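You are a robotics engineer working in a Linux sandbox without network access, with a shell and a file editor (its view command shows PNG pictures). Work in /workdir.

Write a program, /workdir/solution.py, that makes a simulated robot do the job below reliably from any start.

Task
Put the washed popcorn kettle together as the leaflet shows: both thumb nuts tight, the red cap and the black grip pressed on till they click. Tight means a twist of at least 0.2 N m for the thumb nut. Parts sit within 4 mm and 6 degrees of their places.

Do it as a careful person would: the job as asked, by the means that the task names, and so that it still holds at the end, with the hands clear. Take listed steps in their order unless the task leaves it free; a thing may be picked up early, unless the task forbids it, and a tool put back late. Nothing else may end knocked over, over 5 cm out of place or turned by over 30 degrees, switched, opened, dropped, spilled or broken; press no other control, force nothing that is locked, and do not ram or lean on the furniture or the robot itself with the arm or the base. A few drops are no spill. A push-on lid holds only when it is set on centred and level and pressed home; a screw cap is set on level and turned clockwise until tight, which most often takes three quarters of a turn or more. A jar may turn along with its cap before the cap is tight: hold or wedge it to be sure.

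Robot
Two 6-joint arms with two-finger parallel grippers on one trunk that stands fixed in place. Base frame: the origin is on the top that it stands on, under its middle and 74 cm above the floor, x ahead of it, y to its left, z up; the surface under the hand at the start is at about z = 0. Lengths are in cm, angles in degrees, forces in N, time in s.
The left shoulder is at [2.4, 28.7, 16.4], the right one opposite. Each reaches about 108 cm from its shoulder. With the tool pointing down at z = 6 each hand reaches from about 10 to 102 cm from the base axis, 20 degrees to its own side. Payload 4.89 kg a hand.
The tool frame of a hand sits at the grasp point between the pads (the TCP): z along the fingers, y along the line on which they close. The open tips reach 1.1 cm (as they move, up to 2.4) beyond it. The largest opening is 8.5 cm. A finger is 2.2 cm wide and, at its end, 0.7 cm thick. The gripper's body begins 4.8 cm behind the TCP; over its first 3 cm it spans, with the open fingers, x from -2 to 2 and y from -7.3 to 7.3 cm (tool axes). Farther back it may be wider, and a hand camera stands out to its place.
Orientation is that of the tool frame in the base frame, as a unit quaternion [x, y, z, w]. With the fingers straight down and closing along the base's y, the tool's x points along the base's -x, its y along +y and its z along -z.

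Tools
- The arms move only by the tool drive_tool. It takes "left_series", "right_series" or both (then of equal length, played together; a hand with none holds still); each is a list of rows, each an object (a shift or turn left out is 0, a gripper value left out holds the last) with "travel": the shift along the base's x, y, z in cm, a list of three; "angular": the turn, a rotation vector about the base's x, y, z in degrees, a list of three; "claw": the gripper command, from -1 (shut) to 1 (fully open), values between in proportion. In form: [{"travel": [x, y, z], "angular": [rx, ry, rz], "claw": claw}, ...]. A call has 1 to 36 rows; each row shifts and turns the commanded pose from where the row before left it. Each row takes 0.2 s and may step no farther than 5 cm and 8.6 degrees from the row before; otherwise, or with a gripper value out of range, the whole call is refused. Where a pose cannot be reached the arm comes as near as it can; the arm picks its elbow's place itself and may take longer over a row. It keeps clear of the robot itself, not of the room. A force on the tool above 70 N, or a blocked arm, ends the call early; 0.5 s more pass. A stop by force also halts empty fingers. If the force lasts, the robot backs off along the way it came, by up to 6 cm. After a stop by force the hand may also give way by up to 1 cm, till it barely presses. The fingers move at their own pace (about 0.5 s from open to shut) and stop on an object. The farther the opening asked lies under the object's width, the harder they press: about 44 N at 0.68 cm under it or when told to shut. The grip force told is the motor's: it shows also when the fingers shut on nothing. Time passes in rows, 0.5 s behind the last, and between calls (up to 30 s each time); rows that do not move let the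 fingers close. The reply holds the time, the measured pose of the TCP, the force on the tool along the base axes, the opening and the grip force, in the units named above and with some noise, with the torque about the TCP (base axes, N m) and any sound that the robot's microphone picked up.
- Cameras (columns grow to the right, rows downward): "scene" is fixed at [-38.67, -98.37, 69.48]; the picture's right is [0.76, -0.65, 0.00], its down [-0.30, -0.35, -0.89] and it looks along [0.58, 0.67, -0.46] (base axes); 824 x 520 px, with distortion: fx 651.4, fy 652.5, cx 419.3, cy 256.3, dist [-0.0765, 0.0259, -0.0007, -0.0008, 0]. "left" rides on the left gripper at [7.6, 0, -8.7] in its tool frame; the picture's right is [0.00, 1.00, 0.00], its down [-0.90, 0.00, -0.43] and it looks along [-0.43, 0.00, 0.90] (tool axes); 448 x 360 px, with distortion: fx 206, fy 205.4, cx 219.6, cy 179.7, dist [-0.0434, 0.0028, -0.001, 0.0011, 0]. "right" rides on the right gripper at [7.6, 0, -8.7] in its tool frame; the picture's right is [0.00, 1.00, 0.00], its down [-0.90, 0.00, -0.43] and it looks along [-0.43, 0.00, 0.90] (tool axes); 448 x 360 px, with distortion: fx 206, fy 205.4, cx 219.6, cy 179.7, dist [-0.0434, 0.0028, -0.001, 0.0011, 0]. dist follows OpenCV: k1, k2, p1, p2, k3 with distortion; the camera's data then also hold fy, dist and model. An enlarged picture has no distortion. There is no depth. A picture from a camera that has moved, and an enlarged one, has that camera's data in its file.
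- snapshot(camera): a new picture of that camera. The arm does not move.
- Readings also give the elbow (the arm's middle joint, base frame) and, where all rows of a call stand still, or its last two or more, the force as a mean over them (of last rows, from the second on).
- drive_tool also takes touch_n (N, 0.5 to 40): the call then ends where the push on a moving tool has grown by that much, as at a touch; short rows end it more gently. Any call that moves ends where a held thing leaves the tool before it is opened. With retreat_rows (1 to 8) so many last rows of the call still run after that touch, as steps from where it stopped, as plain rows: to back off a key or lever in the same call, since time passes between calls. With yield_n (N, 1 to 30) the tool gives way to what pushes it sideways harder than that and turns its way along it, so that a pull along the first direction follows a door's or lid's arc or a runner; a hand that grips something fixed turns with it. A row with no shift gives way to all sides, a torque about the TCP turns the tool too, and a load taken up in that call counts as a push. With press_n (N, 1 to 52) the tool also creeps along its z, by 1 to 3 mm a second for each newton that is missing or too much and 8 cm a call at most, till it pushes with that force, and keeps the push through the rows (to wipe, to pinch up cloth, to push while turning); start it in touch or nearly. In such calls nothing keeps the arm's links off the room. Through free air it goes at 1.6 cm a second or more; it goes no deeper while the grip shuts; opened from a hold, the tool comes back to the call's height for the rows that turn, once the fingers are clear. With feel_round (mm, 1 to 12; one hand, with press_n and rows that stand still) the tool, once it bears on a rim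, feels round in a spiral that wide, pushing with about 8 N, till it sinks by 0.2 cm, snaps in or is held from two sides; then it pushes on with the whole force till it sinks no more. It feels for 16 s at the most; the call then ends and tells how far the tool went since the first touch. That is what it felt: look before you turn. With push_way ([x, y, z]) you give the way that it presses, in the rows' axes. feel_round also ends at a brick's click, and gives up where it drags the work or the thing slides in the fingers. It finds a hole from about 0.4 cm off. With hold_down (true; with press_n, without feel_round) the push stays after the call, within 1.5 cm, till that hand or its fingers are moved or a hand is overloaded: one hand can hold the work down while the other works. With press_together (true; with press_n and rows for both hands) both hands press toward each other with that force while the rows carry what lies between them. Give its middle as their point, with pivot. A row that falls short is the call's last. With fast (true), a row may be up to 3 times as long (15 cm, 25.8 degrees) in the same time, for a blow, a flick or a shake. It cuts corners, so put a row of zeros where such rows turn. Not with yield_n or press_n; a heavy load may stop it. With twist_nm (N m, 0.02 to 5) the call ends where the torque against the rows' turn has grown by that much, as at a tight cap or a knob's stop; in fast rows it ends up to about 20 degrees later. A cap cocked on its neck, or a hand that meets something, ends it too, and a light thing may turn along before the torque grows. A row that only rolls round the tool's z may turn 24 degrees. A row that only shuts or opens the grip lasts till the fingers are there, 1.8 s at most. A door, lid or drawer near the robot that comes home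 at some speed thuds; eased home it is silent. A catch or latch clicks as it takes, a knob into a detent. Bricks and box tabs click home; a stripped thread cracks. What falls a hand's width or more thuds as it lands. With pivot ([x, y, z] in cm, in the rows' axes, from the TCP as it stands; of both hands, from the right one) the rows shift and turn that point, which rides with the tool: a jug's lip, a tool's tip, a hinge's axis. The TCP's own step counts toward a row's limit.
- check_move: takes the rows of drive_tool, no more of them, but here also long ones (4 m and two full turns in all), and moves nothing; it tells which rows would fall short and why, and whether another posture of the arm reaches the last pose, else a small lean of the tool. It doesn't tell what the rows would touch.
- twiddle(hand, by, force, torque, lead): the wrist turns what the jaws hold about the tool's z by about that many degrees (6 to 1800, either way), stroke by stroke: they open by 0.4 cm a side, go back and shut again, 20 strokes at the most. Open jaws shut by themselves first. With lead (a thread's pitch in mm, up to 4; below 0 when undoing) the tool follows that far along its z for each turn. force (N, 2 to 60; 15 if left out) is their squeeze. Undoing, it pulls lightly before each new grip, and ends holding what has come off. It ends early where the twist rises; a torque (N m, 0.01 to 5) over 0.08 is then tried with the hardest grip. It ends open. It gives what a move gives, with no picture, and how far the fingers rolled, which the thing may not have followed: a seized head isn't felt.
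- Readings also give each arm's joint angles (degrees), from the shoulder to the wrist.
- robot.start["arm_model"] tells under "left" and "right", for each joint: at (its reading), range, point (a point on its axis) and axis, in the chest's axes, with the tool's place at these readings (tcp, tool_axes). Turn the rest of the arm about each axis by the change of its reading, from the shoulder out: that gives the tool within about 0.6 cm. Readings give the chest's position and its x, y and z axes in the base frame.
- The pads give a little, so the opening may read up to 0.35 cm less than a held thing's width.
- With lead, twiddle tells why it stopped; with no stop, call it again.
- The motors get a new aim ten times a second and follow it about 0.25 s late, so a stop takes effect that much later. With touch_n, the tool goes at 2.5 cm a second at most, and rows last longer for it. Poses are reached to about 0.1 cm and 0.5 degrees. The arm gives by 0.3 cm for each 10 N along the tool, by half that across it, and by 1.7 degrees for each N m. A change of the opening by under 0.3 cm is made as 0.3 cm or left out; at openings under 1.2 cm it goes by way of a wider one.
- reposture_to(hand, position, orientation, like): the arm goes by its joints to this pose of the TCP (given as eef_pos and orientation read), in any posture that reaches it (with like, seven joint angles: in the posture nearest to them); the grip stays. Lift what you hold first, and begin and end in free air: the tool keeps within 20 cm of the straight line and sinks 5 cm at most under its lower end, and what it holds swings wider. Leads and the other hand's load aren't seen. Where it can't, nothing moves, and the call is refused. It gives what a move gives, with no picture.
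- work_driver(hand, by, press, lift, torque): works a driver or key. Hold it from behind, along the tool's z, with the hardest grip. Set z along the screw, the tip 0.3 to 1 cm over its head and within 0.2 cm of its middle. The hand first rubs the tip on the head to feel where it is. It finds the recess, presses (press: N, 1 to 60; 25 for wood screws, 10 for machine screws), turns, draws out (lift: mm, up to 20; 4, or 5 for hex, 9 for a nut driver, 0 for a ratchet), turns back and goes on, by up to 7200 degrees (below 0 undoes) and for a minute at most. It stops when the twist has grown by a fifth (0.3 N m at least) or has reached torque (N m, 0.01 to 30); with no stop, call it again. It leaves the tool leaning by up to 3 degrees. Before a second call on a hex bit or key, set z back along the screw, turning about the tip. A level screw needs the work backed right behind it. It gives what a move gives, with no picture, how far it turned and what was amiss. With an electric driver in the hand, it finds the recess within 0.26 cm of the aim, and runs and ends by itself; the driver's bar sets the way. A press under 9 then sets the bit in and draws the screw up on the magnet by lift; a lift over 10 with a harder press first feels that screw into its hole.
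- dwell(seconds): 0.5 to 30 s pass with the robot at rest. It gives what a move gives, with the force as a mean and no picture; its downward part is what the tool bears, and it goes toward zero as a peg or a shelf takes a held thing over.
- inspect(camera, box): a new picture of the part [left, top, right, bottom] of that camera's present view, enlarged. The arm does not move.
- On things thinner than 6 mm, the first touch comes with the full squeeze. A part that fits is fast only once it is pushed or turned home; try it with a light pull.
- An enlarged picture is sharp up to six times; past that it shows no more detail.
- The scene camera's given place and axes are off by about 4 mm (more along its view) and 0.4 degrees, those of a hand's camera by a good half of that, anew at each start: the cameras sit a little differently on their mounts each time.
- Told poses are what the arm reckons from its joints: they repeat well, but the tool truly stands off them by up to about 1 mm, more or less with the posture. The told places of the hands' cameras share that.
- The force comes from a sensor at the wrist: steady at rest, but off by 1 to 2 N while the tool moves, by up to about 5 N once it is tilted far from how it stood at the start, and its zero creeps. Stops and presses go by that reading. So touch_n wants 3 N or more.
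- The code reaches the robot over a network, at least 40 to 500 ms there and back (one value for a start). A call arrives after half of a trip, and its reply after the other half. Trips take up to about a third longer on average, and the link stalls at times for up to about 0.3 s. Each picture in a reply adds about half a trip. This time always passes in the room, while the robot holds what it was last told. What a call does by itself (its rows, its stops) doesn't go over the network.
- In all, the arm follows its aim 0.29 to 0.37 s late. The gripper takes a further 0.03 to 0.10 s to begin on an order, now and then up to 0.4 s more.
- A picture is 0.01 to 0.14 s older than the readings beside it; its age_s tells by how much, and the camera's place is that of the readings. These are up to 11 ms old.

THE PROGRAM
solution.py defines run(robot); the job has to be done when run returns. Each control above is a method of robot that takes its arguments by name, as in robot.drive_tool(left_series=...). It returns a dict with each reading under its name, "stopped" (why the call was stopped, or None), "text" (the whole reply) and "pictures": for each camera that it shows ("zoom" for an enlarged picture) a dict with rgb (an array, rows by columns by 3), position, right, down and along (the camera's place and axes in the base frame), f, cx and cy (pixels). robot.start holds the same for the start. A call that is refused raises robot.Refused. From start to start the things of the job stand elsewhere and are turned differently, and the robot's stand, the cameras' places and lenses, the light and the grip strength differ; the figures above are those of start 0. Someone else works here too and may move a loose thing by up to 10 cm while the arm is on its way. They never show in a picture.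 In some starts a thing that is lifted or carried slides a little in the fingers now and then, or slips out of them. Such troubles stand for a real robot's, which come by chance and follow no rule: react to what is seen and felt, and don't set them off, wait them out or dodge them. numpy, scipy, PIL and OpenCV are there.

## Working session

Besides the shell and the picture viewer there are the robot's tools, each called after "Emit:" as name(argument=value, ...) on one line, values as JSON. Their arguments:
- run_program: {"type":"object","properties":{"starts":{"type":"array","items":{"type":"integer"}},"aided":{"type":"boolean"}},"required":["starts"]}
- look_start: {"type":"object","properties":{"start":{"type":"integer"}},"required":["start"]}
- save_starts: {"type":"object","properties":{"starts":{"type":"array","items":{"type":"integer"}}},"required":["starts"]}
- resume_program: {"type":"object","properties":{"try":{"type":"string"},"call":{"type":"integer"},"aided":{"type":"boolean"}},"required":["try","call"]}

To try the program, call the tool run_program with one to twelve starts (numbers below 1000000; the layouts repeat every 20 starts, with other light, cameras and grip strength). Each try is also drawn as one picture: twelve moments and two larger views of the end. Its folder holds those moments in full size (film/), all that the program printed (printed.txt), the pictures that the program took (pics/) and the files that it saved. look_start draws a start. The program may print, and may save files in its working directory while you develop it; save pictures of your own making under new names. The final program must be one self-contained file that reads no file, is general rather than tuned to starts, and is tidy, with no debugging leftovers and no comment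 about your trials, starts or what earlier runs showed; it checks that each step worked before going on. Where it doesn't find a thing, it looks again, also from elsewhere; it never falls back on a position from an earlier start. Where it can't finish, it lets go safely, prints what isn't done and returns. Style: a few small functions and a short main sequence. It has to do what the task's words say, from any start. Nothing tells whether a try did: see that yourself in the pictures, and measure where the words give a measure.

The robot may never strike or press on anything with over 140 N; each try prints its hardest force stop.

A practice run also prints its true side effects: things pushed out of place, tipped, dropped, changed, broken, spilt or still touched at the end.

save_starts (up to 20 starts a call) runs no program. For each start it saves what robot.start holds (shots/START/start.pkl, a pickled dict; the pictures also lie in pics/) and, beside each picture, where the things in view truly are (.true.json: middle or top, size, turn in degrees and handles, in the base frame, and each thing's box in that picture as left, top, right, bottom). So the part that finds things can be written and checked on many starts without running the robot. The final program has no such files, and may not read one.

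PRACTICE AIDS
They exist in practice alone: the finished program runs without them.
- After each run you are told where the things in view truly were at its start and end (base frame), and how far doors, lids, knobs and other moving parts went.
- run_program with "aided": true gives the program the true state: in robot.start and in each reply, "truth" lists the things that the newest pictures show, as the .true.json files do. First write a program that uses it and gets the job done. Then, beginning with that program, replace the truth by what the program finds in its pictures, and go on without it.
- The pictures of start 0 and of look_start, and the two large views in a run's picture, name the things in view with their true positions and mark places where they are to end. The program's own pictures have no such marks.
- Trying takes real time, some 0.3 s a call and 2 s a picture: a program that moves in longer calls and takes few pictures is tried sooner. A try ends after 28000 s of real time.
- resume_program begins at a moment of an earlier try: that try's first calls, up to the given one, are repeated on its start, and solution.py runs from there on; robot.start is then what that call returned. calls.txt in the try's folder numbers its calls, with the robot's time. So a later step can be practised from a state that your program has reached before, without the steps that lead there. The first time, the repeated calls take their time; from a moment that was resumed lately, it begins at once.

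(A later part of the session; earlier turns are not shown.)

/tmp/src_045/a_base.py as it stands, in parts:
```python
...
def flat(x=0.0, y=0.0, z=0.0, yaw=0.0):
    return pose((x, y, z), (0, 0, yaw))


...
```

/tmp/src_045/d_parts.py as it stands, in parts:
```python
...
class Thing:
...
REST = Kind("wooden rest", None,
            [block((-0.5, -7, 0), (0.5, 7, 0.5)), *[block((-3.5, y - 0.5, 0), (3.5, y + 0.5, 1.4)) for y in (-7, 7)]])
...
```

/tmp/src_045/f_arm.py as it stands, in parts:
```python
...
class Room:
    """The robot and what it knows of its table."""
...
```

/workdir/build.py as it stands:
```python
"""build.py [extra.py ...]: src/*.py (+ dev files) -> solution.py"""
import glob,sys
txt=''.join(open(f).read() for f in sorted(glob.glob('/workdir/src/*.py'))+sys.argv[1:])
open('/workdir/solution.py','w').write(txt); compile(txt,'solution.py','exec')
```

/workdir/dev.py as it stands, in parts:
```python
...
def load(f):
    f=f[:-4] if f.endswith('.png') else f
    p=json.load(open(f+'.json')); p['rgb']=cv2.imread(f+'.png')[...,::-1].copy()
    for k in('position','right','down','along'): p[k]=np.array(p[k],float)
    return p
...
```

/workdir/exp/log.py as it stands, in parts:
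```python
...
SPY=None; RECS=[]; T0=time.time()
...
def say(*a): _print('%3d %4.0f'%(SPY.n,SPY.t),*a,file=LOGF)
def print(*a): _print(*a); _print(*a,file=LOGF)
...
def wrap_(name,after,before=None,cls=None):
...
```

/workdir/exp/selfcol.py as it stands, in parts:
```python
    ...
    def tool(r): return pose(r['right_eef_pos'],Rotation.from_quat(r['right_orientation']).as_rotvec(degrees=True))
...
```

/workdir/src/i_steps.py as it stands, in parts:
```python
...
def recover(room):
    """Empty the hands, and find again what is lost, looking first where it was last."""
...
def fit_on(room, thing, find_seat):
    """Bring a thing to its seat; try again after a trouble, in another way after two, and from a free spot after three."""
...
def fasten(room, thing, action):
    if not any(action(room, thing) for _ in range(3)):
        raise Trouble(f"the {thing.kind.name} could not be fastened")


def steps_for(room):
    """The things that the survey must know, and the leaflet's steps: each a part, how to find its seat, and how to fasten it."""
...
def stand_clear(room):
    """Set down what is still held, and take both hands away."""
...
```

```bash
cd /workdir && cat src/h_hands.py src/i_steps.py
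```

```text
# ---------------------------------------------------------------- taking, carrying and setting down

HOPS = sorted((np.array([0.12 * (i + j / 2), 0.104 * j, 0]) for i in range(-2, 3) for j in range(-2, 3)), key=norm)[:19]


@dataclass
class Seat:
    """Where a thing is to rest, with the heights above that at which it meets something that it must slip over or into."""
    place: np.ndarray
    entries: tuple = ()
    guide: np.ndarray = None        # the pose of what it meets first, if that may stand off the place

    @property
    def rise(self):
        return max(self.entries, default=1) + 4

    def places(self, kind):
        return np.array([self.place @ flat(yaw=yaw) for yaw in range(0, 360, kind.period or 15)])


def holds(arm, kind):
    return max(kind.width - 0.5, kind.width / 2) < arm.opening < kind.width + 0.35


def open_for(kind):
    return kind.width + 1.6


def tip_height(kind, tools):
    """How low the fingertips come at each tool pose, open or shut on a thing of this kind."""
    corners = np.vstack([oblong(1.1, opening / 2 + 0.7, fingertip(opening)) for opening in (kind.width, open_for(kind))])
    return (tools[:, 2, :3] @ corners.T).min(1) + tools[:, 2, 3]


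def placings(arm, thing, hold, seat):
    """The poses at its seat that an arm, so holding a thing, is free to give it; best first."""
    places = seat.places(thing.kind)
    places = places[tip_height(thing.kind, places @ inv(hold)) > -0.2]
    tools = places @ inv(hold)
    cost = strain(arm, [tools, raised(tools, seat.rise), backed(tools, HOVER)], thing.kind.width + 1, [thing])
    return places[np.argsort(cost)[:np.isfinite(cost).sum()]]


def grasp_options(room, thing, frame, seat):
    """Arms and tool poses that take a thing lying at this pose and can bring it to the seat."""
    kind, tools = thing.kind, frame @ thing.kind.grasps
    at_seat = np.min([np.where(tip_height(kind, there) > 0.05, lean(there), np.inf)
                      for there in seat.places(kind)[:, None] @ kind.grasps], 0)
    fine = (tip_height(kind, tools) > 0.05) & (at_seat < 1.5) & (lean(tools) < 0.6)
    return list(islice(choices(room, tools[fine], open_for(kind), [thing], (at_seat + 0.2 * tip_height(kind, tools))[fine],
                               lambda arm, tool: len(placings(arm, thing, inv(tool) @ frame, seat))), 5))


def distance_to_others(room, thing, points):
    """How far each point is, seen from above, from the nearest thing other than this one."""
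    others = np.vstack([apply(other.pose, other.kind.cloud) for other in room.things if other is not thing and other.pose is not None])
    return cKDTree(others[:, :2]).query(points[:, :2])[0]


def open_spots(room, thing):
    """A few other spots on the table that have room for a thing; best if far from all other things and near to this one."""
    spots = grid(((26, -50), (53, 33)), 2).reshape(-1, 3)
    way, free = norm(spots - thing.pose[:3, 3], axis=1), distance_to_others(room, thing, spots)
    merit = np.where((way > 4) & (free > thing.kind.size / 2 + 1.5), np.minimum(free, 14) - 0.05 * way, 0)
    for _ in range(4):
        best = merit.argmax()
        if merit[best] > 0:
            yield spots[best]
        merit[norm(spots - spots[best], axis=1) < 10] = 0


def moves(room, thing, seat):
    """Options for taking a thing, each with where it is to go.

    First comes its seat, then a way of lying on the open table from which it can go to its seat, then any other.
    """
    kind, yaws, second_best = thing.kind, RANDOM.permutation(range(0, 360, 45)), []
    stagings = [flat(*spot, yaw) @ centred(kind, rest) for rest in kind.rests if lowest(kind, rest) < 1
                for spot in open_spots(room, thing) for yaw in ([0] if turns_freely(kind, rest) else yaws)]
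    for goal in [seat, *map(Seat, stagings)]:
        options = [(*option, goal) for option in grasp_options(room, thing, thing.pose, goal)]
        if options and (goal is seat or grasp_options(room, thing, goal.place, seat)):
            yield from options
        else:
            second_best += options
    yield from second_best


def passing_over(options, count):
    """The same options, with the first so many put last."""
    first = list(islice(options, count))
    yield from options
    yield from first


def close_on(arm, thing, tool):
    """Go in, shut the fingers on a thing and see how it lies in them; gives the picture of that.

    If a small thing is hidden from the camera there, its width alone tells that they have it.
    """
    kind = thing.kind
    if arm.move(tool, touch_n=8):
        arm.settle(tool)
        arm.jaws(0)
        picture = arm.picture(widened(thing.pose, kind.cloud, 0.4))
        frame = fit(kind.outline, [picture], thing.pose, LEVEL)[0]
        seen, found = fit(kind.outline, [picture], frame, FREE)
        if holds(arm, kind) and (found > 0.5 or kind.size < 3):
            arm.part, arm.hold, arm.seen = thing, inv(arm.tool) @ frame, inv(arm.tool) @ (seen if found > 0.5 else frame)
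            return picture
    arm.jaws(open_for(kind))
    arm.back_off()
    raise Trouble("the fingers did not get it")


def take(thing, options):
    """Pick a thing up by the first of these options that there is a way to; gives the arm and where it is to go."""
    kind, before = thing.kind, thing.pose
    arm, planned, goal = approach(options, open_for(kind))
    if not look_closely(arm, thing):
        thing.pose = None
        raise Trouble("it is not where it was seen")
    if on_table(thing):
        thing.home = thing.pose
    if norm((thing.pose - before)[:3, 2]) + abs((thing.pose - before)[2, 3]) > 0.35:
        raise Trouble("it lies otherwise than it seemed")
    alike = kind.grasps[np.isclose(kind.grasps[:, 2], (inv(before) @ planned)[2]).all(1)]
    tool = min(thing.pose @ alike, key=lambda other: norm(step_between(planned, other)))
    arm.move(backed(tool, HOVER))
    picture = close_on(arm, thing, tool)
    lifted = raised(arm.aim, 3 if on_table(thing) else 17 - thing.pose[2, 3])
    if not arm.move(lifted if arm.can_reach(lifted) else backed(arm.aim, HOVER), pace=1.5):
        raise Trouble("it could not be lifted")
    if distance_to_others(arm.room, thing, apply(thing.pose, kind.cloud)).min() < 1.5 and is_aslant(kind, picture, thing.pose):
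        raise Trouble("it was leaning on something")
    return arm, goal


def has_slid(arm):
    """Look whether the held thing has moved in the fingers, and if so note how it lies in them now."""
    kind, before = arm.part.kind, arm.tool @ arm.seen
    picture = arm.picture(widened(before, kind.cloud, 0.4))
    now, found = fit(kind.outline, [picture], before, FREE)
    if found < 0.6:
        picture = arm.picture(widened(before, kind.cloud, 3))
        starts = [arm.tool @ pose((0, 0, 1.5), (0, angle, 0)) @ flat(z=-1.5) @ arm.seen for angle in range(-20, 21, 4)]
        slid = slide(kind.outline, picture, starts, 3, 0.12, arm.tool[:3, ::2].T)
        fits = [fit(kind.outline, [picture], start, FREE) for start in (before, slid)]
        now, found = fits[int(fits[1][1] > fits[0][1] + 0.1)]
    if found < 0.6 or not holds(arm, kind):
        raise Trouble("it has slid too far in the fingers")
    moved = norm(picture.project(apply(now, kind.cloud)) - picture.project(apply(before, kind.cloud)), axis=1)
    if np.median(moved) < 0.06 * picture.pixels_per_cm(middle_of(kind, now)) and (apart(now, before) < 0.14 or found < 0.78):
        return False
    arm.hold, arm.seen = inv(arm.tool) @ now @ inv(arm.seen) @ arm.hold, inv(arm.tool) @ now
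    return True


def sink(arm, height):
    """Go straight down to a height, pushing lightly for as long as that helps; tells how far above it the tool stays."""
    for touch in (4, 6, 6, 6, 6):
        before = arm.tool[2, 3]
        if arm.move(raised(arm.aim, height - arm.aim[2, 3]), pace=0.25, touch_n=touch) or before - arm.tool[2, 3] < 0.03:
            break
    return arm.tool[2, 3] - height


def thread(arm, tool, entry, hops):
    """Get past an entry above this tool pose, hopping sideways where it is held up; gives the hop that did it."""
    held_up = not arm.move(raised(tool, entry + 0.5), touch_n=5)
    for hop in hops:
        if not holds(arm, arm.part.kind):
            break
        if held_up:
            arm.move(raised(arm.aim, 0.7))
        arm.settle(raised(shifted(tool, hop), arm.aim[2, 3] - tool[2, 3]))
        held_up = sink(arm, tool[2, 3] + max(entry - 0.7, 0.25)) > 0.12
        if not held_up:
            return hop
    return None


def lower(arm, place, seat, hops=()):
    """Lower the held thing onto the table, or through its entries till it bears on its seat; tells whether it got there."""
    tool = place @ inv(arm.hold)
    if not seat.entries:
        arm.move(raised(tool, 0.1), pace=0.25, touch_n=5)
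        return True
    aside = np.zeros(3) if seat.guide is None else (seat.guide - place)[:3, 3] * (1, 1, 0)
    for entry in seat.entries:
        hop = thread(arm, shifted(tool, aside), entry, hops)
        if hop is None:
            return False
        tool, aside = shifted(tool, hop), np.zeros(3)
    return 0.2 < sink(arm, tool[2, 3] - 0.6) < 1.6 and holds(arm, arm.part.kind)


def release(arm, place):
    thing, arm.part = arm.part, None
    thing.pose = place
    if on_table(thing):
        thing.home = place
    arm.jaws(thing.kind.width + 1)
    arm.back_off()


def hover(arm, seat):
    """Bring the held thing over its seat; gives the pose that it is to have there."""
    for place in placings(arm, arm.part, arm.hold, seat)[:4]:
        with suppress(NoWay):
            arm.travel(raised(place, seat.rise) @ inv(arm.hold), place @ inv(arm.hold))
            return place
    raise Trouble("there is no way to its seat")


def line_up(arm, seat):
    """Hover over the seat, and again whenever the thing is then seen to lie otherwise in the fingers."""
    for _ in range(5):
        place = hover(arm, seat)
        if not has_slid(arm):
            return place
    raise Trouble("it keeps sliding in the fingers")


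def set_down(arm, seat):
    """Put the held thing on its seat, feeling ever wider for it, and let go; if it slips out on the last bit, it may be there too."""
    for count in (1, 7, 19):
        place, level = line_up(arm, seat), arm.aim[2, 3]
        if lower(arm, place, seat, HOPS[:count]) or not holds(arm, arm.part.kind):
            return release(arm, seat.place)
        arm.move(raised(arm.aim, level - arm.aim[2, 3]), pace=1.5)
    raise Trouble("it does not go onto its seat")


def put_back(arm):
    """Set what a hand still holds down on a free spot.

    Failing that it is set straight down; then, or if it has dropped out, it counts as lost near the hand.
    """
    thing, height = arm.part, lowest(arm.part.kind, arm.part.home)
    lying_so = raised(centred(thing.kind, thing.home), -height if height > 1 else 0)
    spots = [shifted(lying_so, spot) for spot in open_spots(arm.room, thing)]
    for leeway, home in product((0, 1, 3), [*spots, thing.home]):
        with suppress(Trouble):
            if holds(arm, thing.kind):
                place = raised(hover(arm, Seat(raised(home, leeway))), -leeway)
                lower(arm, place, Seat(place))
                return release(arm, home)
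    if holds(arm, thing.kind):
        arm.move(raised(arm.aim, -lowest(thing.kind, arm.tool @ arm.hold)), pace=0.5, touch_n=5)
        release(arm, arm.tool @ arm.hold)
    arm.part, thing.pose, thing.home = None, None, arm.tool


def widths_for(tools, thing):
    """How wide a thing is between the fingers, at each tool pose."""
    return np.ptp(tools[:, :3, 1] @ apply(thing.pose, thing.kind.cloud).T, axis=1)


def pinch_up(room, thing):
    """Pinch a thing by feel, however it lies or leans, and lift it."""
    kind, middle = thing.kind, middle_of(thing.kind, thing.pose)
    tools = np.vstack([grasps(kind.width, max(middle[2] - below, 0.1), at=middle[:2]) for below in (0.4, 0)])
    tools = thing.pose @ kind.grasps if kind.size > 10 else tools[np.abs(widths_for(tools, thing) - kind.width) < 0.45]
    arm, tool = approach(choices(room, tools, open_for(kind), [thing], 0.2 * tip_height(kind, tools)), open_for(kind))
    if not arm.move(tool, touch_n=5):
        arm.move(backed(arm.aim, 0.2))
    arm.jaws(0)
    arm.part, arm.hold = thing, inv(arm.tool) @ thing.pose
    if not holds(arm, kind):
        arm.jaws(open_for(kind))
    arm.back_off()


def draw_out(room, thing):
    """Nip a thing with slanted fingers, by its ends if it is long, and draw it along the table from what it lies against."""
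    kind, middle, opening = thing.kind, middle_of(thing.kind, thing.pose), min(thing.kind.size + 1.6, FULL_OPENING)
    tools = np.vstack([grasps(opening - 1.6, 0.15, (-45, -30, 30, 45, 60), at=middle[:2], reach=reach) for reach in (0.5, 0)])
    tools = tools[np.abs(widths_for(tools, thing) - (opening - 1.5)) < 0.9]
    arm, tool = approach(choices(room, tools, opening, [thing]), opening)
    if not arm.move(tool, touch_n=5):
        arm.move(backed(arm.aim, 0.2))
    arm.jaws(opening - 2.8)
    arm.move(raised(arm.aim, 0.3), shifted(arm.aim, (*-8 * tool[:2, 2], 0.3)), pace=0.5, touch_n=8)
    thing.pose, thing.home = None, arm.tool
    arm.jaws(opening)
    arm.back_off()


# ---------------------------------------------------------------- the steps

def mark_on(room, thing, kind=None, at=(0, 0)):
    """The pose on the table's level of a thing, or of a feature of it, from a close look."""
    mark = Thing(kind or thing.kind, thing.pose @ flat(*at))
    if not sight(room, mark):
        if on_table(mark):
            thing.pose = None
        raise Trouble(f"the {mark.kind.name} is not to be seen")
    return flat(*mark.pose[:2, 3], 0, yaw_of(mark.pose))


def between(left, right):
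    """The level pose midway between two marks, with its y toward the first."""
    across = left[:2, 3] - right[:2, 3]
    return flat(*(left + right)[:2, 3] / 2, 0, np.degrees(np.arctan2(-across[0], across[1])))


def confirm(room, thing):
    """See that a thing sits where it was set."""
    place, picture = thing.pose, sight(room, thing)
    if not picture:
        thing.pose = None
        raise Trouble("it is not on its seat")
    twisted = thing.kind.period > 90 and abs(yaw_of(inv(place) @ thing.pose)) > 4
    if twisted or apart(thing.pose, place) > 0.35 or is_aslant(thing.kind, picture, thing.pose):
        raise Trouble("it sits askew")
    if is_snagged(thing.kind, picture, thing.pose):
        raise Trouble("it hangs on an edge")


def recover(room):
    """Empty the hands, and find again what is lost, looking first where it was last."""
    for arm in room.arms:
        if arm.part:
            put_back(arm)
    for thing in room.things:
        if thing.pose is None:
            find(room, [thing], sorted(OVERVIEWS[:6], key=lambda view: apart(view[1], thing.home)) + OVERVIEWS[6:])


def dislodge(room, thing):
    """Get a thing away from a spot where it is hard to take."""
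    before = thing.pose
    for means in (pinch_up, draw_out):
        with suppress(Trouble):
            means(room, thing)
        recover(room)
        if apart(thing.pose, before) > 2:
            return


def fit_on(room, thing, find_seat):
    """Bring a thing to its seat; try again after a trouble, in another way after two, and from a free spot after three."""
    room.heard, troubles = "", 0
    for _ in range(14):
        try:
            seat = find_seat() if on_table(thing) else Seat(thing.home)
            set_down(*take(thing, passing_over(moves(room, thing, seat), troubles // 2)))
            if not on_table(thing):
                return confirm(room, thing)
            troubles = 0
        except Trouble as trouble:
            print(f"{thing.kind.name}: {trouble}")
            troubles += 1
            recover(room)
        if troubles % 4 == 3 and on_table(thing):
            dislodge(room, thing)
    raise Trouble(f"the {thing.kind.name} could not be fitted")


def screw_down(room, nut):
    """Turn a nut that sits on its stud's thread till the twist has risen; tells whether it is down and tight."""
    tools = nut.pose @ grasps(NUT.width, 0.4, tilts=(0,))
    arm, tool = approach(choices(room, tools, open_for(NUT), [nut]), open_for(NUT))
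    stop = ""
    if arm.move(tool, touch_n=8):
        arm.settle(tool)
        for _ in range(5):
            reply = room.robot.twiddle(hand=arm.side, by=1800, force=15, torque=0.3, lead=10 * PITCH)
            nut.pose = raised(nut.pose, max(-PITCH * reply["fingers rolled"] / 360, NUT_HOME - nut.pose[2, 3]))
            stop = arm.read(reply) or ""
            if stop:
                break
    arm.jaws(open_for(NUT))
    arm.back_off()
    return "torque asked for" in stop and nut.pose[2, 3] < NUT_HOME + 0.25


def press_home(room, thing):
    """Press on a thing's top with shut fingertips, harder and harder; tells whether it has clicked."""
    top = apply(thing.pose, thing.kind.cloud)[:, 2].max() + fingertip(0)
    tools = np.array([pointing((*thing.pose[:2, 3], top), yaw) for yaw in range(0, 360, 30)])
    arm, tool = approach(choices(room, tools, 0, [thing]), 0)
    arm.settle(raised(tool, 1.5))
    if sink(arm, top - 1) > 0.2:
        for force in range(16, 53, 4):
            if "snap" not in room.heard:
                arm.drive([STILL] * 8, press_n=force)
    arm.back_off(pace=0.7)
    return "snap" in room.heard


def fasten(room, thing, action):
    if not any(action(room, thing) for _ in range(3)):
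        raise Trouble(f"the {thing.kind.name} could not be fastened")


def steps_for(room):
    """The things that the survey must know, and the leaflet's steps: each a part, how to find its seat, and how to fasten it."""
    shell, leaflet, pot, bar, *lids, stirrer, grip, gear = room.expect(SHELL, LEAFLET, POT, BAR, LID, LID, STIRRER, GRIP, GEAR)
    nuts, (cap, bush), spacers = room.expect(NUT, NUT), room.expect(CAP, BUSH), room.expect(SPACER, SPACER)

    def stud(at):
        return mark_on(room, shell, STUD, at)

    def shaft():
        return mark_on(room, stirrer, SHAFT)

    def lid_seat(yaw):
        off_the_bar = flat(yaw=yaw) @ flat(0.06, 0, 9.7)
        return Seat(between(*[mark_on(room, nut) for nut in nuts]) @ off_the_bar, (0.9,))

    return (shell, leaflet, bar), [
        (pot, lambda: Seat(raised(mark_on(room, shell), 2.2), (6.8, 4.8)), None),
        (stirrer, lambda: Seat(raised(mark_on(room, pot), 2.5), (7.9, 2.3)), None),
        *[(spacer, lambda at=at: Seat(raised(stud(at), 9.0), (3.3,)), None) for spacer, at in zip(spacers, STUDS)],
        (bar, lambda: Seat(raised(between(*map(stud, STUDS)), 10.6), (4.5, 1.72), guide=shaft()), None),
        *[(nut, lambda at=at: Seat(raised(stud(at), NUT_HOME + 0.58), (0.64,)), screw_down) for nut, at in zip(nuts, STUDS)],
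        *[(lid, lambda yaw=yaw: lid_seat(yaw), None) for lid, yaw in zip(lids, (0, 180))],
        (bush, lambda: Seat(raised(shaft(), 11.1), (4.0,)), None),
        (gear, lambda: Seat(raised(shaft(), 12.5), (2.6,)), None),
        (grip, lambda: Seat(raised(mark_on(room, shell, HANDLE_PEG, PEG), 6.9), (2.13,)), press_home),
        (cap, lambda: Seat(raised(shaft(), 14.25), (0.85,)), press_home)]


def stand_clear(room):
    """Set down what is still held, and take both hands away."""
    for arm in sorted(room.arms, key=lambda arm: arm.parked):
        with suppress(Trouble, room.robot.Refused):
            if arm.part:
                put_back(arm)
            arm.travel(arm.park)


def run(robot):
    room = Room(robot)
    landmarks, steps = steps_for(room)
    try:
        survey(room, *landmarks)
        while steps:
            thing, find_seat, action = steps[0]
            fit_on(room, thing, find_seat)
            if action:
                fasten(room, thing, action)
            steps.pop(0)
        print("The kettle is put together.")
    except (Trouble, robot.Refused) as trouble:
        print(f"Stopped: {trouble}. Not done: {', '.join(step[0].kind.name for step in steps)}.")
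    stand_clear(room)
```

```bash
cd /workdir && cat src/g_looking.py; cat exp/sab.py; cat exp/tilt.py exp/log.py
```

```text
# ---------------------------------------------------------------- going to things and looking at them

OVERVIEWS = [("right", pointing((56, -42, 40), 0, 25)), ("right", pointing((42, -16, 36), 0, 25)),
             ("left", pointing((56, 14, 36), 0, 25)), ("left", pointing((44, 36, 38), 0, 25)),
             ("left", pointing((38, 28, 24), 0, 50)), ("right", pointing((38, -28, 24), 0, 50)),
             ("left", pointing((42, 16, 36), 0, 25)), ("left", pointing((30, 0, 26), 0, 45)),
             ("right", pointing((36, -8, 26), 25, 50)), ("right", pointing((40, -48, 28), 0, 35)),
             ("right", pointing((30, -66, 28), -30, 50)), ("right", pointing((50, -20, 32), 90, 25))]


def choices(room, tools, opening, ignore=(), extra=0, usable=lambda arm, tool: True):
    """Arms with one of these tool poses that they are free to go into and out of; best first, and no two alike."""
    stages = [tools, backed(tools, HOVER / 2), backed(tools, HOVER), raised(tools, 2)]
    costs = np.array([strain(arm, stages, opening, ignore) + extra + 0.1 * arm.parked for arm in room.arms])
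    while np.isfinite(costs).any():
        side, index = np.unravel_index(costs.argmin(), costs.shape)
        costs[side, index] = np.inf
        if usable(room.arms[side], tools[index]):
            turns = Rotation.from_matrix(tools[:, :3, :3] @ tools[index, :3, :3].T).magnitude()
            costs[side] += np.where(turns > np.radians(28), 0.1, np.inf)
            yield room.arms[side], tools[index]


def visits(options, opening):
    """Go to hover before each of these options (an arm, a tool pose, ...) that there is a way to; first those with leeway."""
    for leeway, these in zip((0.7, 0), tee(islice(options, 12))):
        for option in these:
            arm, tool = option[:2]
            with suppress(NoWay):
                if abs(arm.opening - opening) > 0.3:
                    arm.jaws(opening)
                arm.travel(backed(tool, HOVER), *[shifted(tool, leeway * way) for way in SIX_WAYS])
                yield option


def approach(options, opening):
    for visit in visits(options, opening):
        return visit
    raise Trouble("no hand gets to it")


def widened(frame, points, margin):
    return np.vstack([apply(frame, points) + margin * way for way in SIX_WAYS])


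def on_table(thing):
    return lowest(thing.kind, thing.pose) < 1.8


def look_closely(arm, thing):
    """Correct a resting thing's pose from an enlarged picture; gives that picture if the thing was there."""
    kind, picture = thing.kind, arm.picture(widened(thing.pose, thing.kind.cloud, 1))
    if on_table(thing):
        frame, found = identify(kind, picture, flat(*middle_of(kind, thing.pose)[:2], 0, yaw_of(thing.pose)), 0.8, [thing.pose])
    else:
        frame, found = refine(kind, picture, thing.pose, 0.8, 45)
    if found <= kind.sure and not (kind.width > 2 and found > 0.35 and is_aslant(kind, picture, frame)):
        return None
    thing.pose = frame
    return picture


def vantages(room, thing):
    """Arms with a close view of a thing: first those that have one already, then each time from a further side."""
    middle, top = middle_of(thing.kind, thing.pose), apply(thing.pose, thing.kind.cloud)[:, 2].max()
    for arm in room.arms:
        (uv,), (depth,) = arm.in_view([middle])
        if 8 < depth < 28 and (np.abs(uv - (220, 130)) < (150, 100)).all():
            yield arm
    tools = np.array([pointing((*middle[:2], top + 4), yaw, 10) for yaw in range(0, 360, 30)])
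    yield from (arm for arm, _ in islice(visits(choices(room, tools, 6), 6), 3))


def sight(room, thing):
    """Look closely at a thing till it is seen; gives the picture that shows it, if any."""
    return next(filter(None, (look_closely(arm, thing) for arm in vantages(room, thing))), None)


def unclaimed(room, picture):
    """The picture without the robot's feet and the things that are known already."""
    for radius, at in ((4.5, (0, 0)), (7, SHOULDER[:2]), (7, SHOULDER[:2] * (1, -1))):
        picture.hide(drum(radius, 0, 12, at))
    for thing in room.things:
        for piece in thing.kind.pieces if thing.pose is not None and thing.kind.outline else ():
            picture.hide(widened(thing.pose, piece, 0.2))
    return picture


def spot(arm, picture, thing, sure):
    """Seek a thing in a wide picture, and make sure of it and of how it lies in an enlarged one."""
    kind = thing.kind
    for guess in islice(guesses(kind, unclaimed(arm.room, picture)), 3):
        enlarged = unclaimed(arm.room, arm.picture(widened(guess @ centred(kind, kind.rests[0]), kind.cloud, 2)))
        frame, found = identify(kind, enlarged, guess, max(1.2, np.ptp(kind.cloud) / 6.5))
        if found > sure:
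            thing.pose = thing.home = frame
            return


def find(room, things, views=OVERVIEWS):
    """Look over the table from one view after another till all these things are found; a second round is less strict."""
    for sure, (side, tool) in product((0.65, 0.45), views):
        with suppress(NoWay):
            arm = next(arm for arm in room.arms if arm.side == side)
            arm.jaws(FULL_OPENING)
            arm.travel(tool)
            picture = arm.picture()
            for thing in things:
                if thing.pose is None:
                    spot(arm, picture, thing, sure)
        if all(thing.pose is not None for thing in things):
            return
    raise Trouble("not found: " + ", ".join(thing.kind.name for thing in things if thing.pose is None))


def calibrate(arm, shell):
    """Correct a hand's camera from views all round the empty shell; gives the shell's pose as this arm has it."""
    spots = [drum(6.6, 2, 2)] + [block((-1.5,) * 3, (1.5,) * 3, 9) + at for at in ((*STUDS[0], 11.5), (*STUDS[1], 11.5), (*PEG, 8))]
    pictures = []
    for yaw in (0, 90, -90, 180):
        with suppress(NoWay):
            arm.travel(pointing((*shell.pose[:2, 3], 17), yaw))
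            pictures += [arm.picture(apply(shell.pose, points)) for points in spots]
    if len(pictures) < 3 * len(spots):
        raise Trouble(f"the {arm.side} arm can't go round the shell")
    before = pictures[0].pose
    frame, found = fit(shell_marks, pictures, shell.pose, (0.5, 0.5, 0.05, 0, 0, 1), (0.25, 0.12, 0.06, 0.03, 0.015),
                       camera_play=(0.3, 0.3, 0.3, 0.4, 0.4, 0.4, 0.5))
    if found < 0.83:
        raise Trouble("the shell is not where it was seen")
    arm.mount = arm.mount @ inv(before) @ pictures[0].pose
    return frame


def agree_on(room, shell):
    """Find the shell anew from straight above, and bring both hands' cameras to agree on it."""
    right, left = room.arms
    for yaw in (0, 60, -60):
        overhead, shell.pose = ("right", pointing((*shell.pose[:2, 3], 36), yaw, 25)), None
        find(room, [shell], [overhead, *OVERVIEWS])
        with suppress(Trouble):
            by_left = calibrate(left, shell)
            shell.pose = calibrate(right, shell)
            left.bias = shell.pose @ inv(by_left)
            left.tool, left.aim = left.bias @ left.tool, left.bias @ left.aim
            return
    raise Trouble("the hands' cameras do not agree on the shell")


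def survey(room, shell, leaflet, bar):
    """Find the wall, the shell, and then all other things."""
    for arm in room.arms:
        arm.move(raised(arm.aim, max(42 - arm.aim[2, 3], 0)))
    for arm in room.arms:
        arm.travel(arm.park)
    room.wall = table_edge(room.arms[1].picture()) + 3.5
    find(room, [shell, leaflet])
    agree_on(room, shell)
    find(room, room.things)
    room.things.append(Thing(REST, flat(*bar.pose[:2, 3], 0, yaw_of(bar.pose))))
def screw_down(room,nut): return True
_fit_on=fit_on; _fasten=fasten; RNG=np.random.default_rng()
def fit_on(room,thing,find_seat):
    k=thing.kind; shell,leaflet,rest=room.things[0],room.things[1],next(t for t in room.things if t.kind is REST)
    try:
        if k is BUSH: raise SystemError
        if k in (LID,):
            r=k.width/2; s=RNG.choice([-1,1]); mode=RNG.choice(['strip','strip','beside','block'])
            if k in (GRIP,LID): mode='strip'
            xy={'strip':(-(0.5+r*RNG.uniform(.1,.8)),RNG.uniform(-3,3)),'beside':(-(0.6+r),RNG.uniform(-4,4)),'block':(-RNG.uniform(1.5,3),s*(7+RNG.choice([-1,1])*(0.5+r*RNG.uniform(.3,1.1))))}[mode]
            at=apply(rest.pose,(*xy,0)); rs=k.rests[RNG.integers(len(k.rests))] if mode=='beside' and k is not GEAR else k.rests[0]
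            for yaw in RNG.uniform(0,360,8):
                goal=Seat(flat(*at[:2],2.0 if mode=='block' or k in(GRIP,LID) else 0.8,yaw)@centred(k,rs))
                opts=[(*o,goal) for o in grasp_options(room,thing,thing.pose,goal)]
                if opts:
                    say('##### SABOTAGE',k.name,mode,at.round(1))
                    with suppress(Trouble):
                        arm,_=take(thing,opts); place=hover(arm,goal); lower(arm,place,goal); release(arm,place); thing.pose=None
                    recover(room); break
        _fit_on(room,thing,find_seat); say('##### OK',k.name)
    except Trouble as e:
        say('##### FAILED',k.name,e); thing.bad=True
        if thing.pose is None: room.things.remove(thing)
        if k is NUT: raise
def fasten(room,thing,action): pass
_fit_on2=fit_on
def fit_on(room,thing,find_seat):
    if thing.kind in (POT,STIRRER,BAR):
        with suppress(Trouble): take(thing,moves(room,thing,find_seat()))
        recover(room); say('##### PUT BACK',thing.kind.name,six(thing.pose))
    _fit_on2(room,thing,find_seat)
def tilt_of(frame): return np.degrees(np.arccos(np.clip(frame[2, 2], -1, 1)))
import pickle,time,traceback
np.set_printoptions(suppress=True,linewidth=200,precision=2)
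def six(T): return np.concatenate([T[:3,3],Rotation.from_matrix(T[:3,:3]).as_rotvec(degrees=True)]).round(2)
TN={SHELL:'kettle shell',LEAFLET:'kettle leaflet',POT:'inner pot',STIRRER:'stirrer',SPACER:'spacer',BAR:'crossbar',NUT:'thumb nut',LID:'half lid',BUSH:'shaft bush',GEAR:'drive gear',GRIP:'handle grip',CAP:'shaft cap'}
class Spy:
    def __init__(s,robot): s.r=robot; s.start=robot.start; s.Refused=robot.Refused; s.n=0; s.t=0; s.truth=[]; s.last={}
    def __getattr__(s,name):
        def call(**k):
            s.n+=1; r=getattr(s.r,name)(**k); s.t=r.get('t',s.t)
            if r.get('truth'): s.truth=r['truth']
            if name=='check_move':
                if 'every row' not in r['text']: say('  check_move:',r['text'][:200])
                return r
            if 'right_force' in r: s.last=r
            if r.get('heard'): say('  HEARD',r['heard'])
            if r['stopped'] and 'as much as was asked' not in r['stopped']: say('  STOPPED',name,r['stopped'][:220])
            if name=='twiddle': say('  twiddle',r.get('fingers rolled'),r.get('strokes'),r[k['hand']+'_eef_pos'],r[k['hand']+'_force'])
            if 'press_n' in k: a='left' if 'left_series' in k else 'right'; say('  press',k['press_n'],r[a+'_eef_pos'],r[a+'_force'],r[a+'_wrist_torque'])
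            return r
        return call
SPY=None; RECS=[]; T0=time.time()
LOGF=open('log.txt','w',buffering=1); _print=print
def say(*a): _print('%3d %4.0f'%(SPY.n,SPY.t),*a,file=LOGF)
def print(*a): _print(*a); _print(*a,file=LOGF)
def true_of(kind,frame):
    c=middle_of(kind,frame); T=[u for u in SPY.truth if u['name']==TN.get(kind)]
    if not T: return ''
    u=min(T,key=lambda u:norm(u['centre']-c)); return 'true-c %s yaw %s tilt %s'%((u['centre']-c).round(1),u['yaw'],u['tilt'])
def wrap_(name,after,before=None,cls=None):
    f=getattr(cls,name) if cls else globals()[name]
    def g(*a,**k):
        m=before(*a,**k) if before else None
        try: r=f(*a,**k)
        except Trouble as e: say('  !',name,type(e).__name__,e); raise
        if after: after(r,m,*a,**k)
        return r
    setattr(cls,name,g) if cls else globals().__setitem__(name,g)
def _pic(r,m,arm,around=None): r.n,r.tool,r.opening,r.wood,r.side=SPY.n,arm.tool,arm.opening,arm.wood,arm.side
wrap_('picture',_pic,cls=Arm)
def rec(tag,kind,p,frame,res,**k): RECS.append(dict(tag=tag,kind=kind.name,n=p.n,cam=p.pose,tool=p.tool,opening=p.opening,wood=p.wood,start=frame,frame=res[0],found=res[1],truth=SPY.truth,**k))
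def _refine(r,m,kind,p,frame,reach,sway):
    rec('refine',kind,p,frame,r,reach=reach); d=step_between(frame,r[0])
    say('   see',p.side[0],kind.name,'%.2f'%r[1],'at',six(r[0])[:3],'yaw %.1f tilt %.0f n %d'%(yaw_of(r[0]),tilt_of(r[0]),len(Trace(p,kind.outline,r[0]).points)),'d',d[0][:2],'%.1f'%d[1][2],true_of(kind,r[0]) if r[1]>.5 else '')
wrap_('refine',_refine)
KIND={k.outline:k for k in list(TN)}
def _fit(r,m,outline,pics,frame,play,*a,**k):
    if 'camera_play' in k: say('  calib %.2f'%r[1],six(r[0]))
    elif not a and outline in KIND:
        rec('free' if play is FREE else 'shut',KIND[outline],pics[0],frame,r); say('   free' if play is FREE else '   shut','%.2f'%r[1],'w',pics[0].opening,six(inv(frame)@r[0]))
wrap_('fit',_fit)
wrap_('calibrate',lambda r,m,arm,shell: say('  mount',arm.side,six(arm.mount),'%.4f'%np.linalg.det(arm.mount)))
wrap_('table_edge',lambda r,m,p: say('edge',r))
wrap_('travel',lambda r,m,arm,goal,*a: say('  travel',arm.side[0],goal[:3,3].round(),'lean %d'%(180-tilt_of(goal)),'%.0fs'%(SPY.t-m)) if SPY.t-m>9 else 0,lambda *a:SPY.t,cls=Arm)
wrap_('fit_on',None,lambda room,thing,f: say('=====',thing.kind.name,thing.pose[:2,3].round(1),'real %.0f'%(time.time()-T0)))
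def _take(r,m,thing,o):
    r,goal=r; say('  took',r.side,'lean %d/%d'%(180-tilt_of(r.tool),180-tilt_of(inv(r.hold))),'hold',six(r.hold)[:3],'w',r.opening)
    if not goal.entries: say('  >> STAGING',goal.place[:2,3],'tilt %.0f -> %.0f'%(tilt_of(thing.pose),tilt_of(goal.place)))
wrap_('take',_take)
wrap_('has_slid',lambda r,m,arm: say('  SLID' if r else '  firm',six(inv(m)@arm.hold) if r else '','w',arm.opening),lambda arm:arm.hold)
wrap_('sink',lambda r,m,arm,h: say('    sink %.2f'%r,arm.tool[:3,3],'F',SPY.last[arm.side+'_force'],'calls',SPY.n-m),lambda *a:SPY.n)
wrap_('thread',lambda r,m,arm,tool,e,h: say('  thread',e,'hop',r))
wrap_('lower',lambda r,m,arm,place,*a: say('  lower',r,'part-seat',(arm.tool@arm.hold-place)[:3,3]))
for n in ('screw_down','press_home','sight'): wrap_(n,lambda r,m,room,thing,n=n: say(' ',n,thing.kind.name,r) if n!='sight' or not r else 0)
wrap_('is_aslant',lambda r,m,k,p,f: say('  ASLANT',k.name) if r else 0)
for n in ('put_back','find','pinch_up'): wrap_(n,None,lambda *a,n=n: say('  >>',n))
_run=run
def run(robot):
    global SPY
    SPY=Spy(robot)
    try: _run(SPY)
    except Exception: traceback.print_exc()
    pickle.dump(RECS,open('recs.pkl','wb')); say('END real %.0f cpu %.0f'%(time.time()-T0,time.process_time()))
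```

```bash
cd /workdir && python3 -c "
import pickle,numpy as np
c=pickle.load(open('/tmp/cal196.pkl','rb'))
print([np.array(x).round(3).tolist() for x in c])
"; ls runs | tail -14; sed -n 690,730p runs/046_start196/calls.txt | cut -c1-200; cat runs/046_start196/printed.txt; ls runs/046_start196; grep -n "def grasps" -A14 src/d_parts.py; grep -n "^GRIP\|^CAP\|^NUT\|^GEAR\|^BUSH\|^SPACER\|^LID\|^BAR\|^POT\|^STIRRER" -A3 src/d_parts.py
```

```text
[[[1.0, -0.0, 0.0, 0.026], [0.0, 1.0, 0.0, -0.016], [0.0, 0.0, 1.0, -0.003], [0.0, 0.0, 0.0, 1.0]], [[1.0, -0.002, 0.004, -0.2], [0.002, 1.0, -0.002, 0.045], [-0.004, 0.002, 0.998, 0.031], [0.0, 0.0, 0.0, 1.0]], [[1.0, 0.0, 0.001, 0.027], [-0.0, 1.0, -0.003, -0.128], [-0.001, 0.003, 0.998, -0.148], [0.0, 0.0, 0.0, 1.0]], [[1.0, 0.003, 0.0, 35.019], [-0.003, 1.0, 0.0, 2.985], [0.0, 0.0, 1.0, -0.001], [0.0, 0.0, 0.0, 1.0]]]
045_start186
045_start187
045_start188
045_start189
045_start190
046_start191
046_start192
046_start193
046_start194
046_start195
046_start196
046_start197
046_start198
047_start196
690 1238.9 s drive_tool
691 1240.0 s drive_tool
692 1241.8 s drive_tool
693 1243.0 s drive_tool
694 1244.0 s drive_tool
695 1245.1 s drive_tool
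696 1246.2 s drive_tool
697 1247.4 s drive_tool
698 1248.5 s drive_tool
699 1250.2 s drive_tool
700 1251.3 s drive_tool
701 1252.3 s drive_tool
702 1253.4 s drive_tool
703 1255.2 s drive_tool
704 1256.3 s drive_tool
705 1257.7 s drive_tool
706 1258.1 s check_move
707 1263.7 s drive_tool
708 1265.3 s drive_tool
709 1265.5 s check_move
710 1267.8 s drive_tool
711 1268.0 s snapshot
712 1269.3 s drive_tool
713 1269.6 s check_move
714 1271.4 s drive_tool
715 1271.5 s snapshot
716 1272.1 s inspect
717 1273.5 s drive_tool
718 1273.7 s check_move
719 1278.1 s drive_tool
720 1278.2 s inspect
721 1280.8 s inspect
722 1283.4 s inspect
723 1286.0 s inspect
724 1288.7 s inspect
725 1291.3 s inspect
726 1294.0 s inspect
727 1296.6 s inspect
728 1299.2 s inspect
729 1301.8 s inspect
730 1304.5 s inspect
half lid: the left arm did not get there: stopped in row 5 (left hand): the held thing left the tool; the commanded pose is now the measured one
black grip: it does not go onto its seat
black grip: no hand gets to it
black grip: no hand gets to it
black grip: no hand gets to it
black grip: no hand gets to it
black grip: no hand gets to it
black grip: no hand gets to it
black grip: no hand gets to it
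black grip: no hand gets to it
black grip: no hand gets to it
black grip: no hand gets to it
black grip: no hand gets to it
black grip: no hand gets to it
black grip: no hand gets to it
Stopped: the black grip could not be fitted. Not done: black grip, red cap.
calls.txt
film
film.png
pics
printed.txt
solution.py
94:def grasps(width, low, tilts=range(-45, 46, 15), yaws=range(0, 360, 15), at=(0, 0), depth=0.0, reach=0.8):
95-    """Tool poses in a part's frame, with the pads on either side of an upright axis and down to the height low.
96-
97-    With a depth the fingertips go that far past the axis; else a tilted pad's low corner is brought nearer to it by reach.
98-    """
99-    result = []
100-    for tilt in tilts:
101-        lean = np.sin(np.radians(tilt))
102-        aside = 0 if depth else reach * lean
103-        height = low + (depth * np.cos(np.radians(tilt)) if depth else (1.1 - abs(aside)) * abs(lean))
104-        result += [pointing((*at, height), yaw, tilt) @ flat(aside, 0, depth - fingertip(width)) for yaw in yaws]
105-    return np.array(result)
106-
107-
108-def all_round(width, low, height, tilts=range(-45, 61, 15)):
148:NUT_HOME, PITCH = 11.1, 0.1         # the height of the crossbar's top, and the studs' thread
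149-STAND = np.vstack([drum(4.5, 0, 8), block((-12, -2.8, 8.5), (7, 2.8, 10.5)),
150-                   apply(pose((0, 0, 10), (0, -13, 0)), drum(3.2, 0, 88)[::7])])
151-BOARD = pose((-9.65, 0, 0), (0, 25, 0))
--
162:POT = Kind("inner pot", pot_outline, [drum(8, 0, 8.2)], 8.2, 0, 0.3,
163-           np.vstack([flat(yaw=yaw) @ grasps(0.3, 6, (0,), (90, -90), (7.85, 0), 1) for yaw in range(0, 360, 15)]))
164:STIRRER = Kind("stirrer", stirrer_outline,
165-               [drum(0.4, 0, 12.5)[::5], *[block((-x, -y, 0.3), (x, y, 0.3), 0.4) for x, y in ((6.8, 0), (0, 6.8))]],
166-               0.3, 90, 0.8, grasps(0.8, 7.6, depth=1.2))
167:SPACER = Kind("spacer", lathed((0.35, 0.04), (0.9, 0.04), (0.9, 1.55), (0.35, 1.55)), [drum(0.9, 0, 1.6)],
168-              1, 0, 1.8, all_round(1.8, 0.25, 1.6), GREY, (np.eye(4), lying(0.9)))
169:BAR = Kind("crossbar", bar_outline, [block((-1.5, -11.8, 0), (1.5, 11.8, 0.5))], 0.5, 180, 3.0,
170-           np.vstack([grasps(3, -0.5, (-20, 0, 20), (90, -90), depth=0.75),
171-                      *[grasps(3, 0.1, (-20, 0, 20), (90, -90), (0, y)) for y in (0, 5, -5)]]),
172-           GREY, (flat(z=1.4), np.eye(4)))
173:NUT = Kind("thumb nut", nut_outline, [drum(0.68, 0, 0), drum(1.28, 0.58, 1.5)], 1, 0, 2.6, all_round(2.6, 0.4, 1.5),
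174-           BRASS, (np.eye(4), lying(0.47, 43), lying(1.28), lying(1.5, 180)))
175:LID = Kind("half lid", lid_outline,
176-           [np.vstack([ring(8.2, 0.7, span=(-78, 80))[::2, 0], block((1.7, -7.9, 0.6), (1.7, 7.9, 1.4))]), drum(1.1, 1, 3, KNOB)],
177-           0.9, 360, 2.15, grasps(2.15, 1.5, at=KNOB), snags=(lying(0.87, -6.2), lying(-0.17, 6.2), flat(z=0.7)))
178:BUSH = Kind("shaft bush", lathed((0.46, 0.04), (0.89, 0.04), (0.89, 1.36), (0.46, 1.36)), [drum(0.9, 0, 1.4)],
179-            0.7, 0, 1.8, all_round(1.8, 0.25, 1.4), BRASS, (np.eye(4), lying(0.9)))
180:GEAR = Kind("drive gear", gear_outline, [drum(2.6, 0, 0.9), drum(1.1, 1, 1.6)], 0.7, 90, 5.1,
181-            all_round(5.1, 0.1, 0.92, range(-15, 61, 15)), GREY, (np.eye(4), lying(2.6), lying(1.6, 180)))
182:GRIP = Kind("black grip", lathed((0.45, 0), (1.06, 0), (1.09, 2.35), (1.38, 5), (1.28, 6.6), (0.78, 7), (0, 7)), [drum(1.3, 0, 7)],
183-            4, 0, 2.75, grasps(2.75, 4.7, (*range(-90, -15, 15), *range(90, 140, 15)), (-15, 0, 15, 165, 180, 195), depth=0.45),
184-            GREY, (lying(1.08, 86.4), flat(yaw=180) @ lying(1.08, 86.4)))
185:CAP = Kind("red cap", lathed((0.4, 0), (1, 0), (1, 1.51), (0.8, 1.7), (0, 1.7)), [drum(1, 0, 1.7)],
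186-           0.9, 0, 2.0, all_round(2, 0.3, 1.7), RED, (np.eye(4), lying(1), lying(1.7, 180)))
```

```bash
cd /workdir && ls runs/047_start196; cat runs/047_start196/printed.txt | tail -20; tail -5 runs/047_start196/calls.txt; tail -20 runs/047_start196/solution.py; ls -t exp | head -5
```

```text
calls.txt
film
film.png
pics
printed.txt
solution.py
2.53 times; it has an f, cx and cy of its own
[[ 0.36  0.87 -0.35 22.68]
 [ 0.62 -0.5  -0.6   4.25]
 [-0.7  -0.   -0.72 19.36]
 [ 0.    0.    0.    1.  ]]
hover [22.68, 4.25, 19.36] [-2.0, -0.5, -1.1] [-0.02, -0.16, 0.15] 2.74
     [22.1, 3.2, 16.5] tilt 3 [12.9, 20.1]
-2 True [22.72, 4.26, 17.41] [-2.2, -0.3, -0.8] [-0.01, -0.2, 0.19] 2.74
     [22.1, 3.2, 14.5] tilt 3 [11.0, 18.1]
-3.5 True [22.72, 4.24, 15.94] [-2.4, -0.7, -0.8] [0.02, -0.21, 0.18] 2.74
     [22.1, 3.2, 13.1] tilt 3 [9.5, 16.6]
-3.8 True [22.7, 4.24, 15.58] [-2.0, -0.7, -0.9] [0.01, -0.18, 0.15] 2.74
     [22.1, 3.2, 12.7] tilt 3 [9.1, 16.3]
-4.1 True [22.71, 4.24, 15.38] [-2.9, 0.2, 3.1] [0.01, -0.1, 0.15] 2.74
     [22.1, 3.2, 12.5] tilt 3 [9.0, 16.1]
-4.4 False [22.73, 4.24, 15.38] [-2.1, -0.7, -0.6] [-0.05, -0.19, 0.19] 2.66
     [22.1, 3.2, 12.5] tilt 3 [9.0, 16.1]
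583 1100.0 s dwell
584 1100.1 s snapshot
585 1100.3 s inspect
586 1100.5 s inspect
587 1101.6 s drive_tool
    stand_clear(room)
np.set_printoptions(suppress=True,linewidth=200,precision=2)
def run(robot):
    print(robot.start['text'][:300])
    robot.start=dict(robot.start,pictures={a:robot.snapshot(camera=a)['pictures'][a] for a in ('left','right')})
    robot.start.update({k:v for k,v in robot.dwell(seconds=0.5).items() if k!='pictures'})
    room=Room(robot); r,l=room.arms; room.wall=66
    def truth(tag):
        d=robot.dwell(seconds=0.5); print(tag,d['left_eef_pos'],d['left_force'],d['left_wrist_torque'],d['left_width'])
        for u in robot.snapshot(camera='left')['truth']:
            if u['name'] in('handle grip',): print('    ',u['centre'],'tilt',u['tilt'],u.get('foot_top_z'))
    print(l.tool); truth('hover')
    r.jaws(8); r.move(pointing((30,-40,35),-90,0)); r.move(pointing((16,-17,17),-110,-45))
    T=l.aim
    for dz in (-2,-3.5,-3.8,-4.1,-4.4):
        ok=l.move(raised(T,dz),pace=.5,touch_n=5); truth('%s %s'%(dz,ok))
        if dz in(-3.5,-4.1) or not ok:
            box=block((20,1,7),(24,5,15),9); l.picture(box); r.picture(box)
        if not ok: break
    l.move(T)
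r196.py
r169b.py
r169.py
tilt.py
sab.py
```

View /workdir/runs/046_start196/film.png

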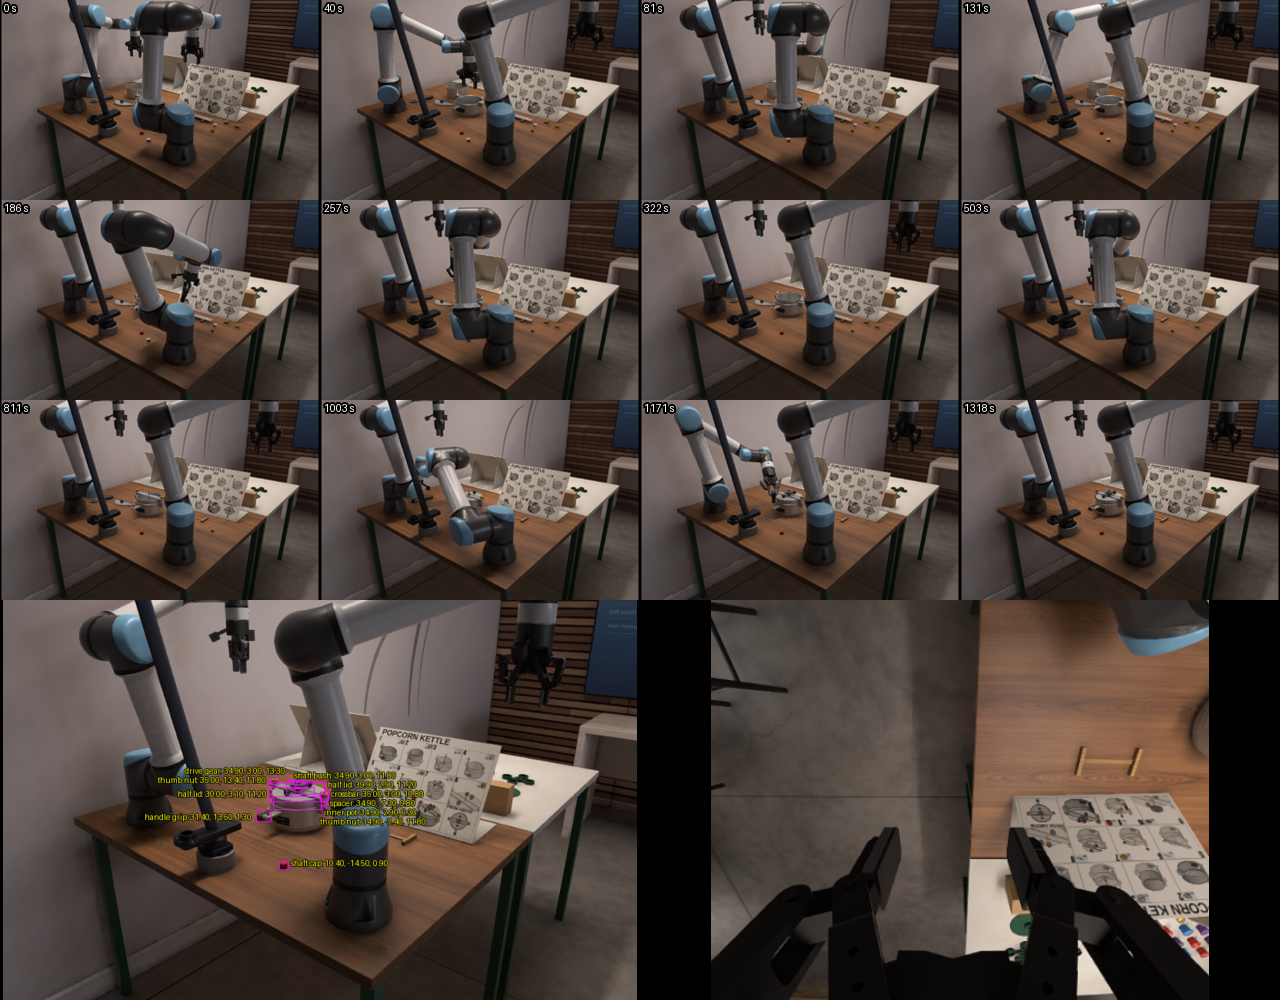

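```bash
cd /workdir && python3 - <<'E'
import pickle,numpy as np
c=pickle.load(open('/tmp/cal196.pkl','rb'))
t='BIAS,LMOUNT,RMOUNT,K=map(np.array,%r)\n'%[np.array(x).tolist() for x in c]
t+='''wrap_('draw_out',lambda r,m,*a: say('  drawn'),lambda *a: say('  >> draw_out'))
wrap_('jaws',lambda r,m,arm,o: say('   jaws',o,arm.opening,arm.tool[:3,3],SPY.last[arm.side+'_force']),cls=Arm)
def _run(robot):
    robot.start=dict(robot.start,pictures={a:robot.snapshot(camera=a)['pictures'][a] for a in ('left','right')})
    robot.start.update({k:v for k,v in robot.dwell(seconds=0.5).items() if k!='pictures'})
    room=Room(robot); (shell,leaflet,bar),steps=steps_for(room); room.wall=65.5
    r,l=room.arms; l.mount,r.mount,l.bias=LMOUNT,RMOUNT,BIAS; l.tool=l.aim=BIAS@l.tool
    shell.pose=K; leaflet.pose=flat(64.2,-25,0,2); room.things.append(Thing(REST,flat(45.5,-24)))
    P=[flat(z=2.2),flat(z=2.5),flat(0,10.4,9),flat(0,-10.4,9),flat(z=10.6),flat(0,10.4,11.1),flat(0,-10.4,11.1),flat(z=9.7),flat(z=9.7,yaw=180),flat(z=11.1),flat(z=12.5)]
    P=[K@p for p in P]+[flat(31.4,13.5),flat(10.4,-14.5)]
    for (t,_,_),p in zip(steps,P): t.pose=t.home=p
    steps[11][0].pose=None
    recover(room)
    for thing,find_seat,action in steps[11:]:
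        fit_on(room,thing,find_seat); fasten(room,thing,action)
    stand_clear(room)
'''
open('exp/r196b.py','w').write(t)
E
python3 build.py exp/tilt.py exp/log.py exp/r196b.py
```

```text
(no output)
```

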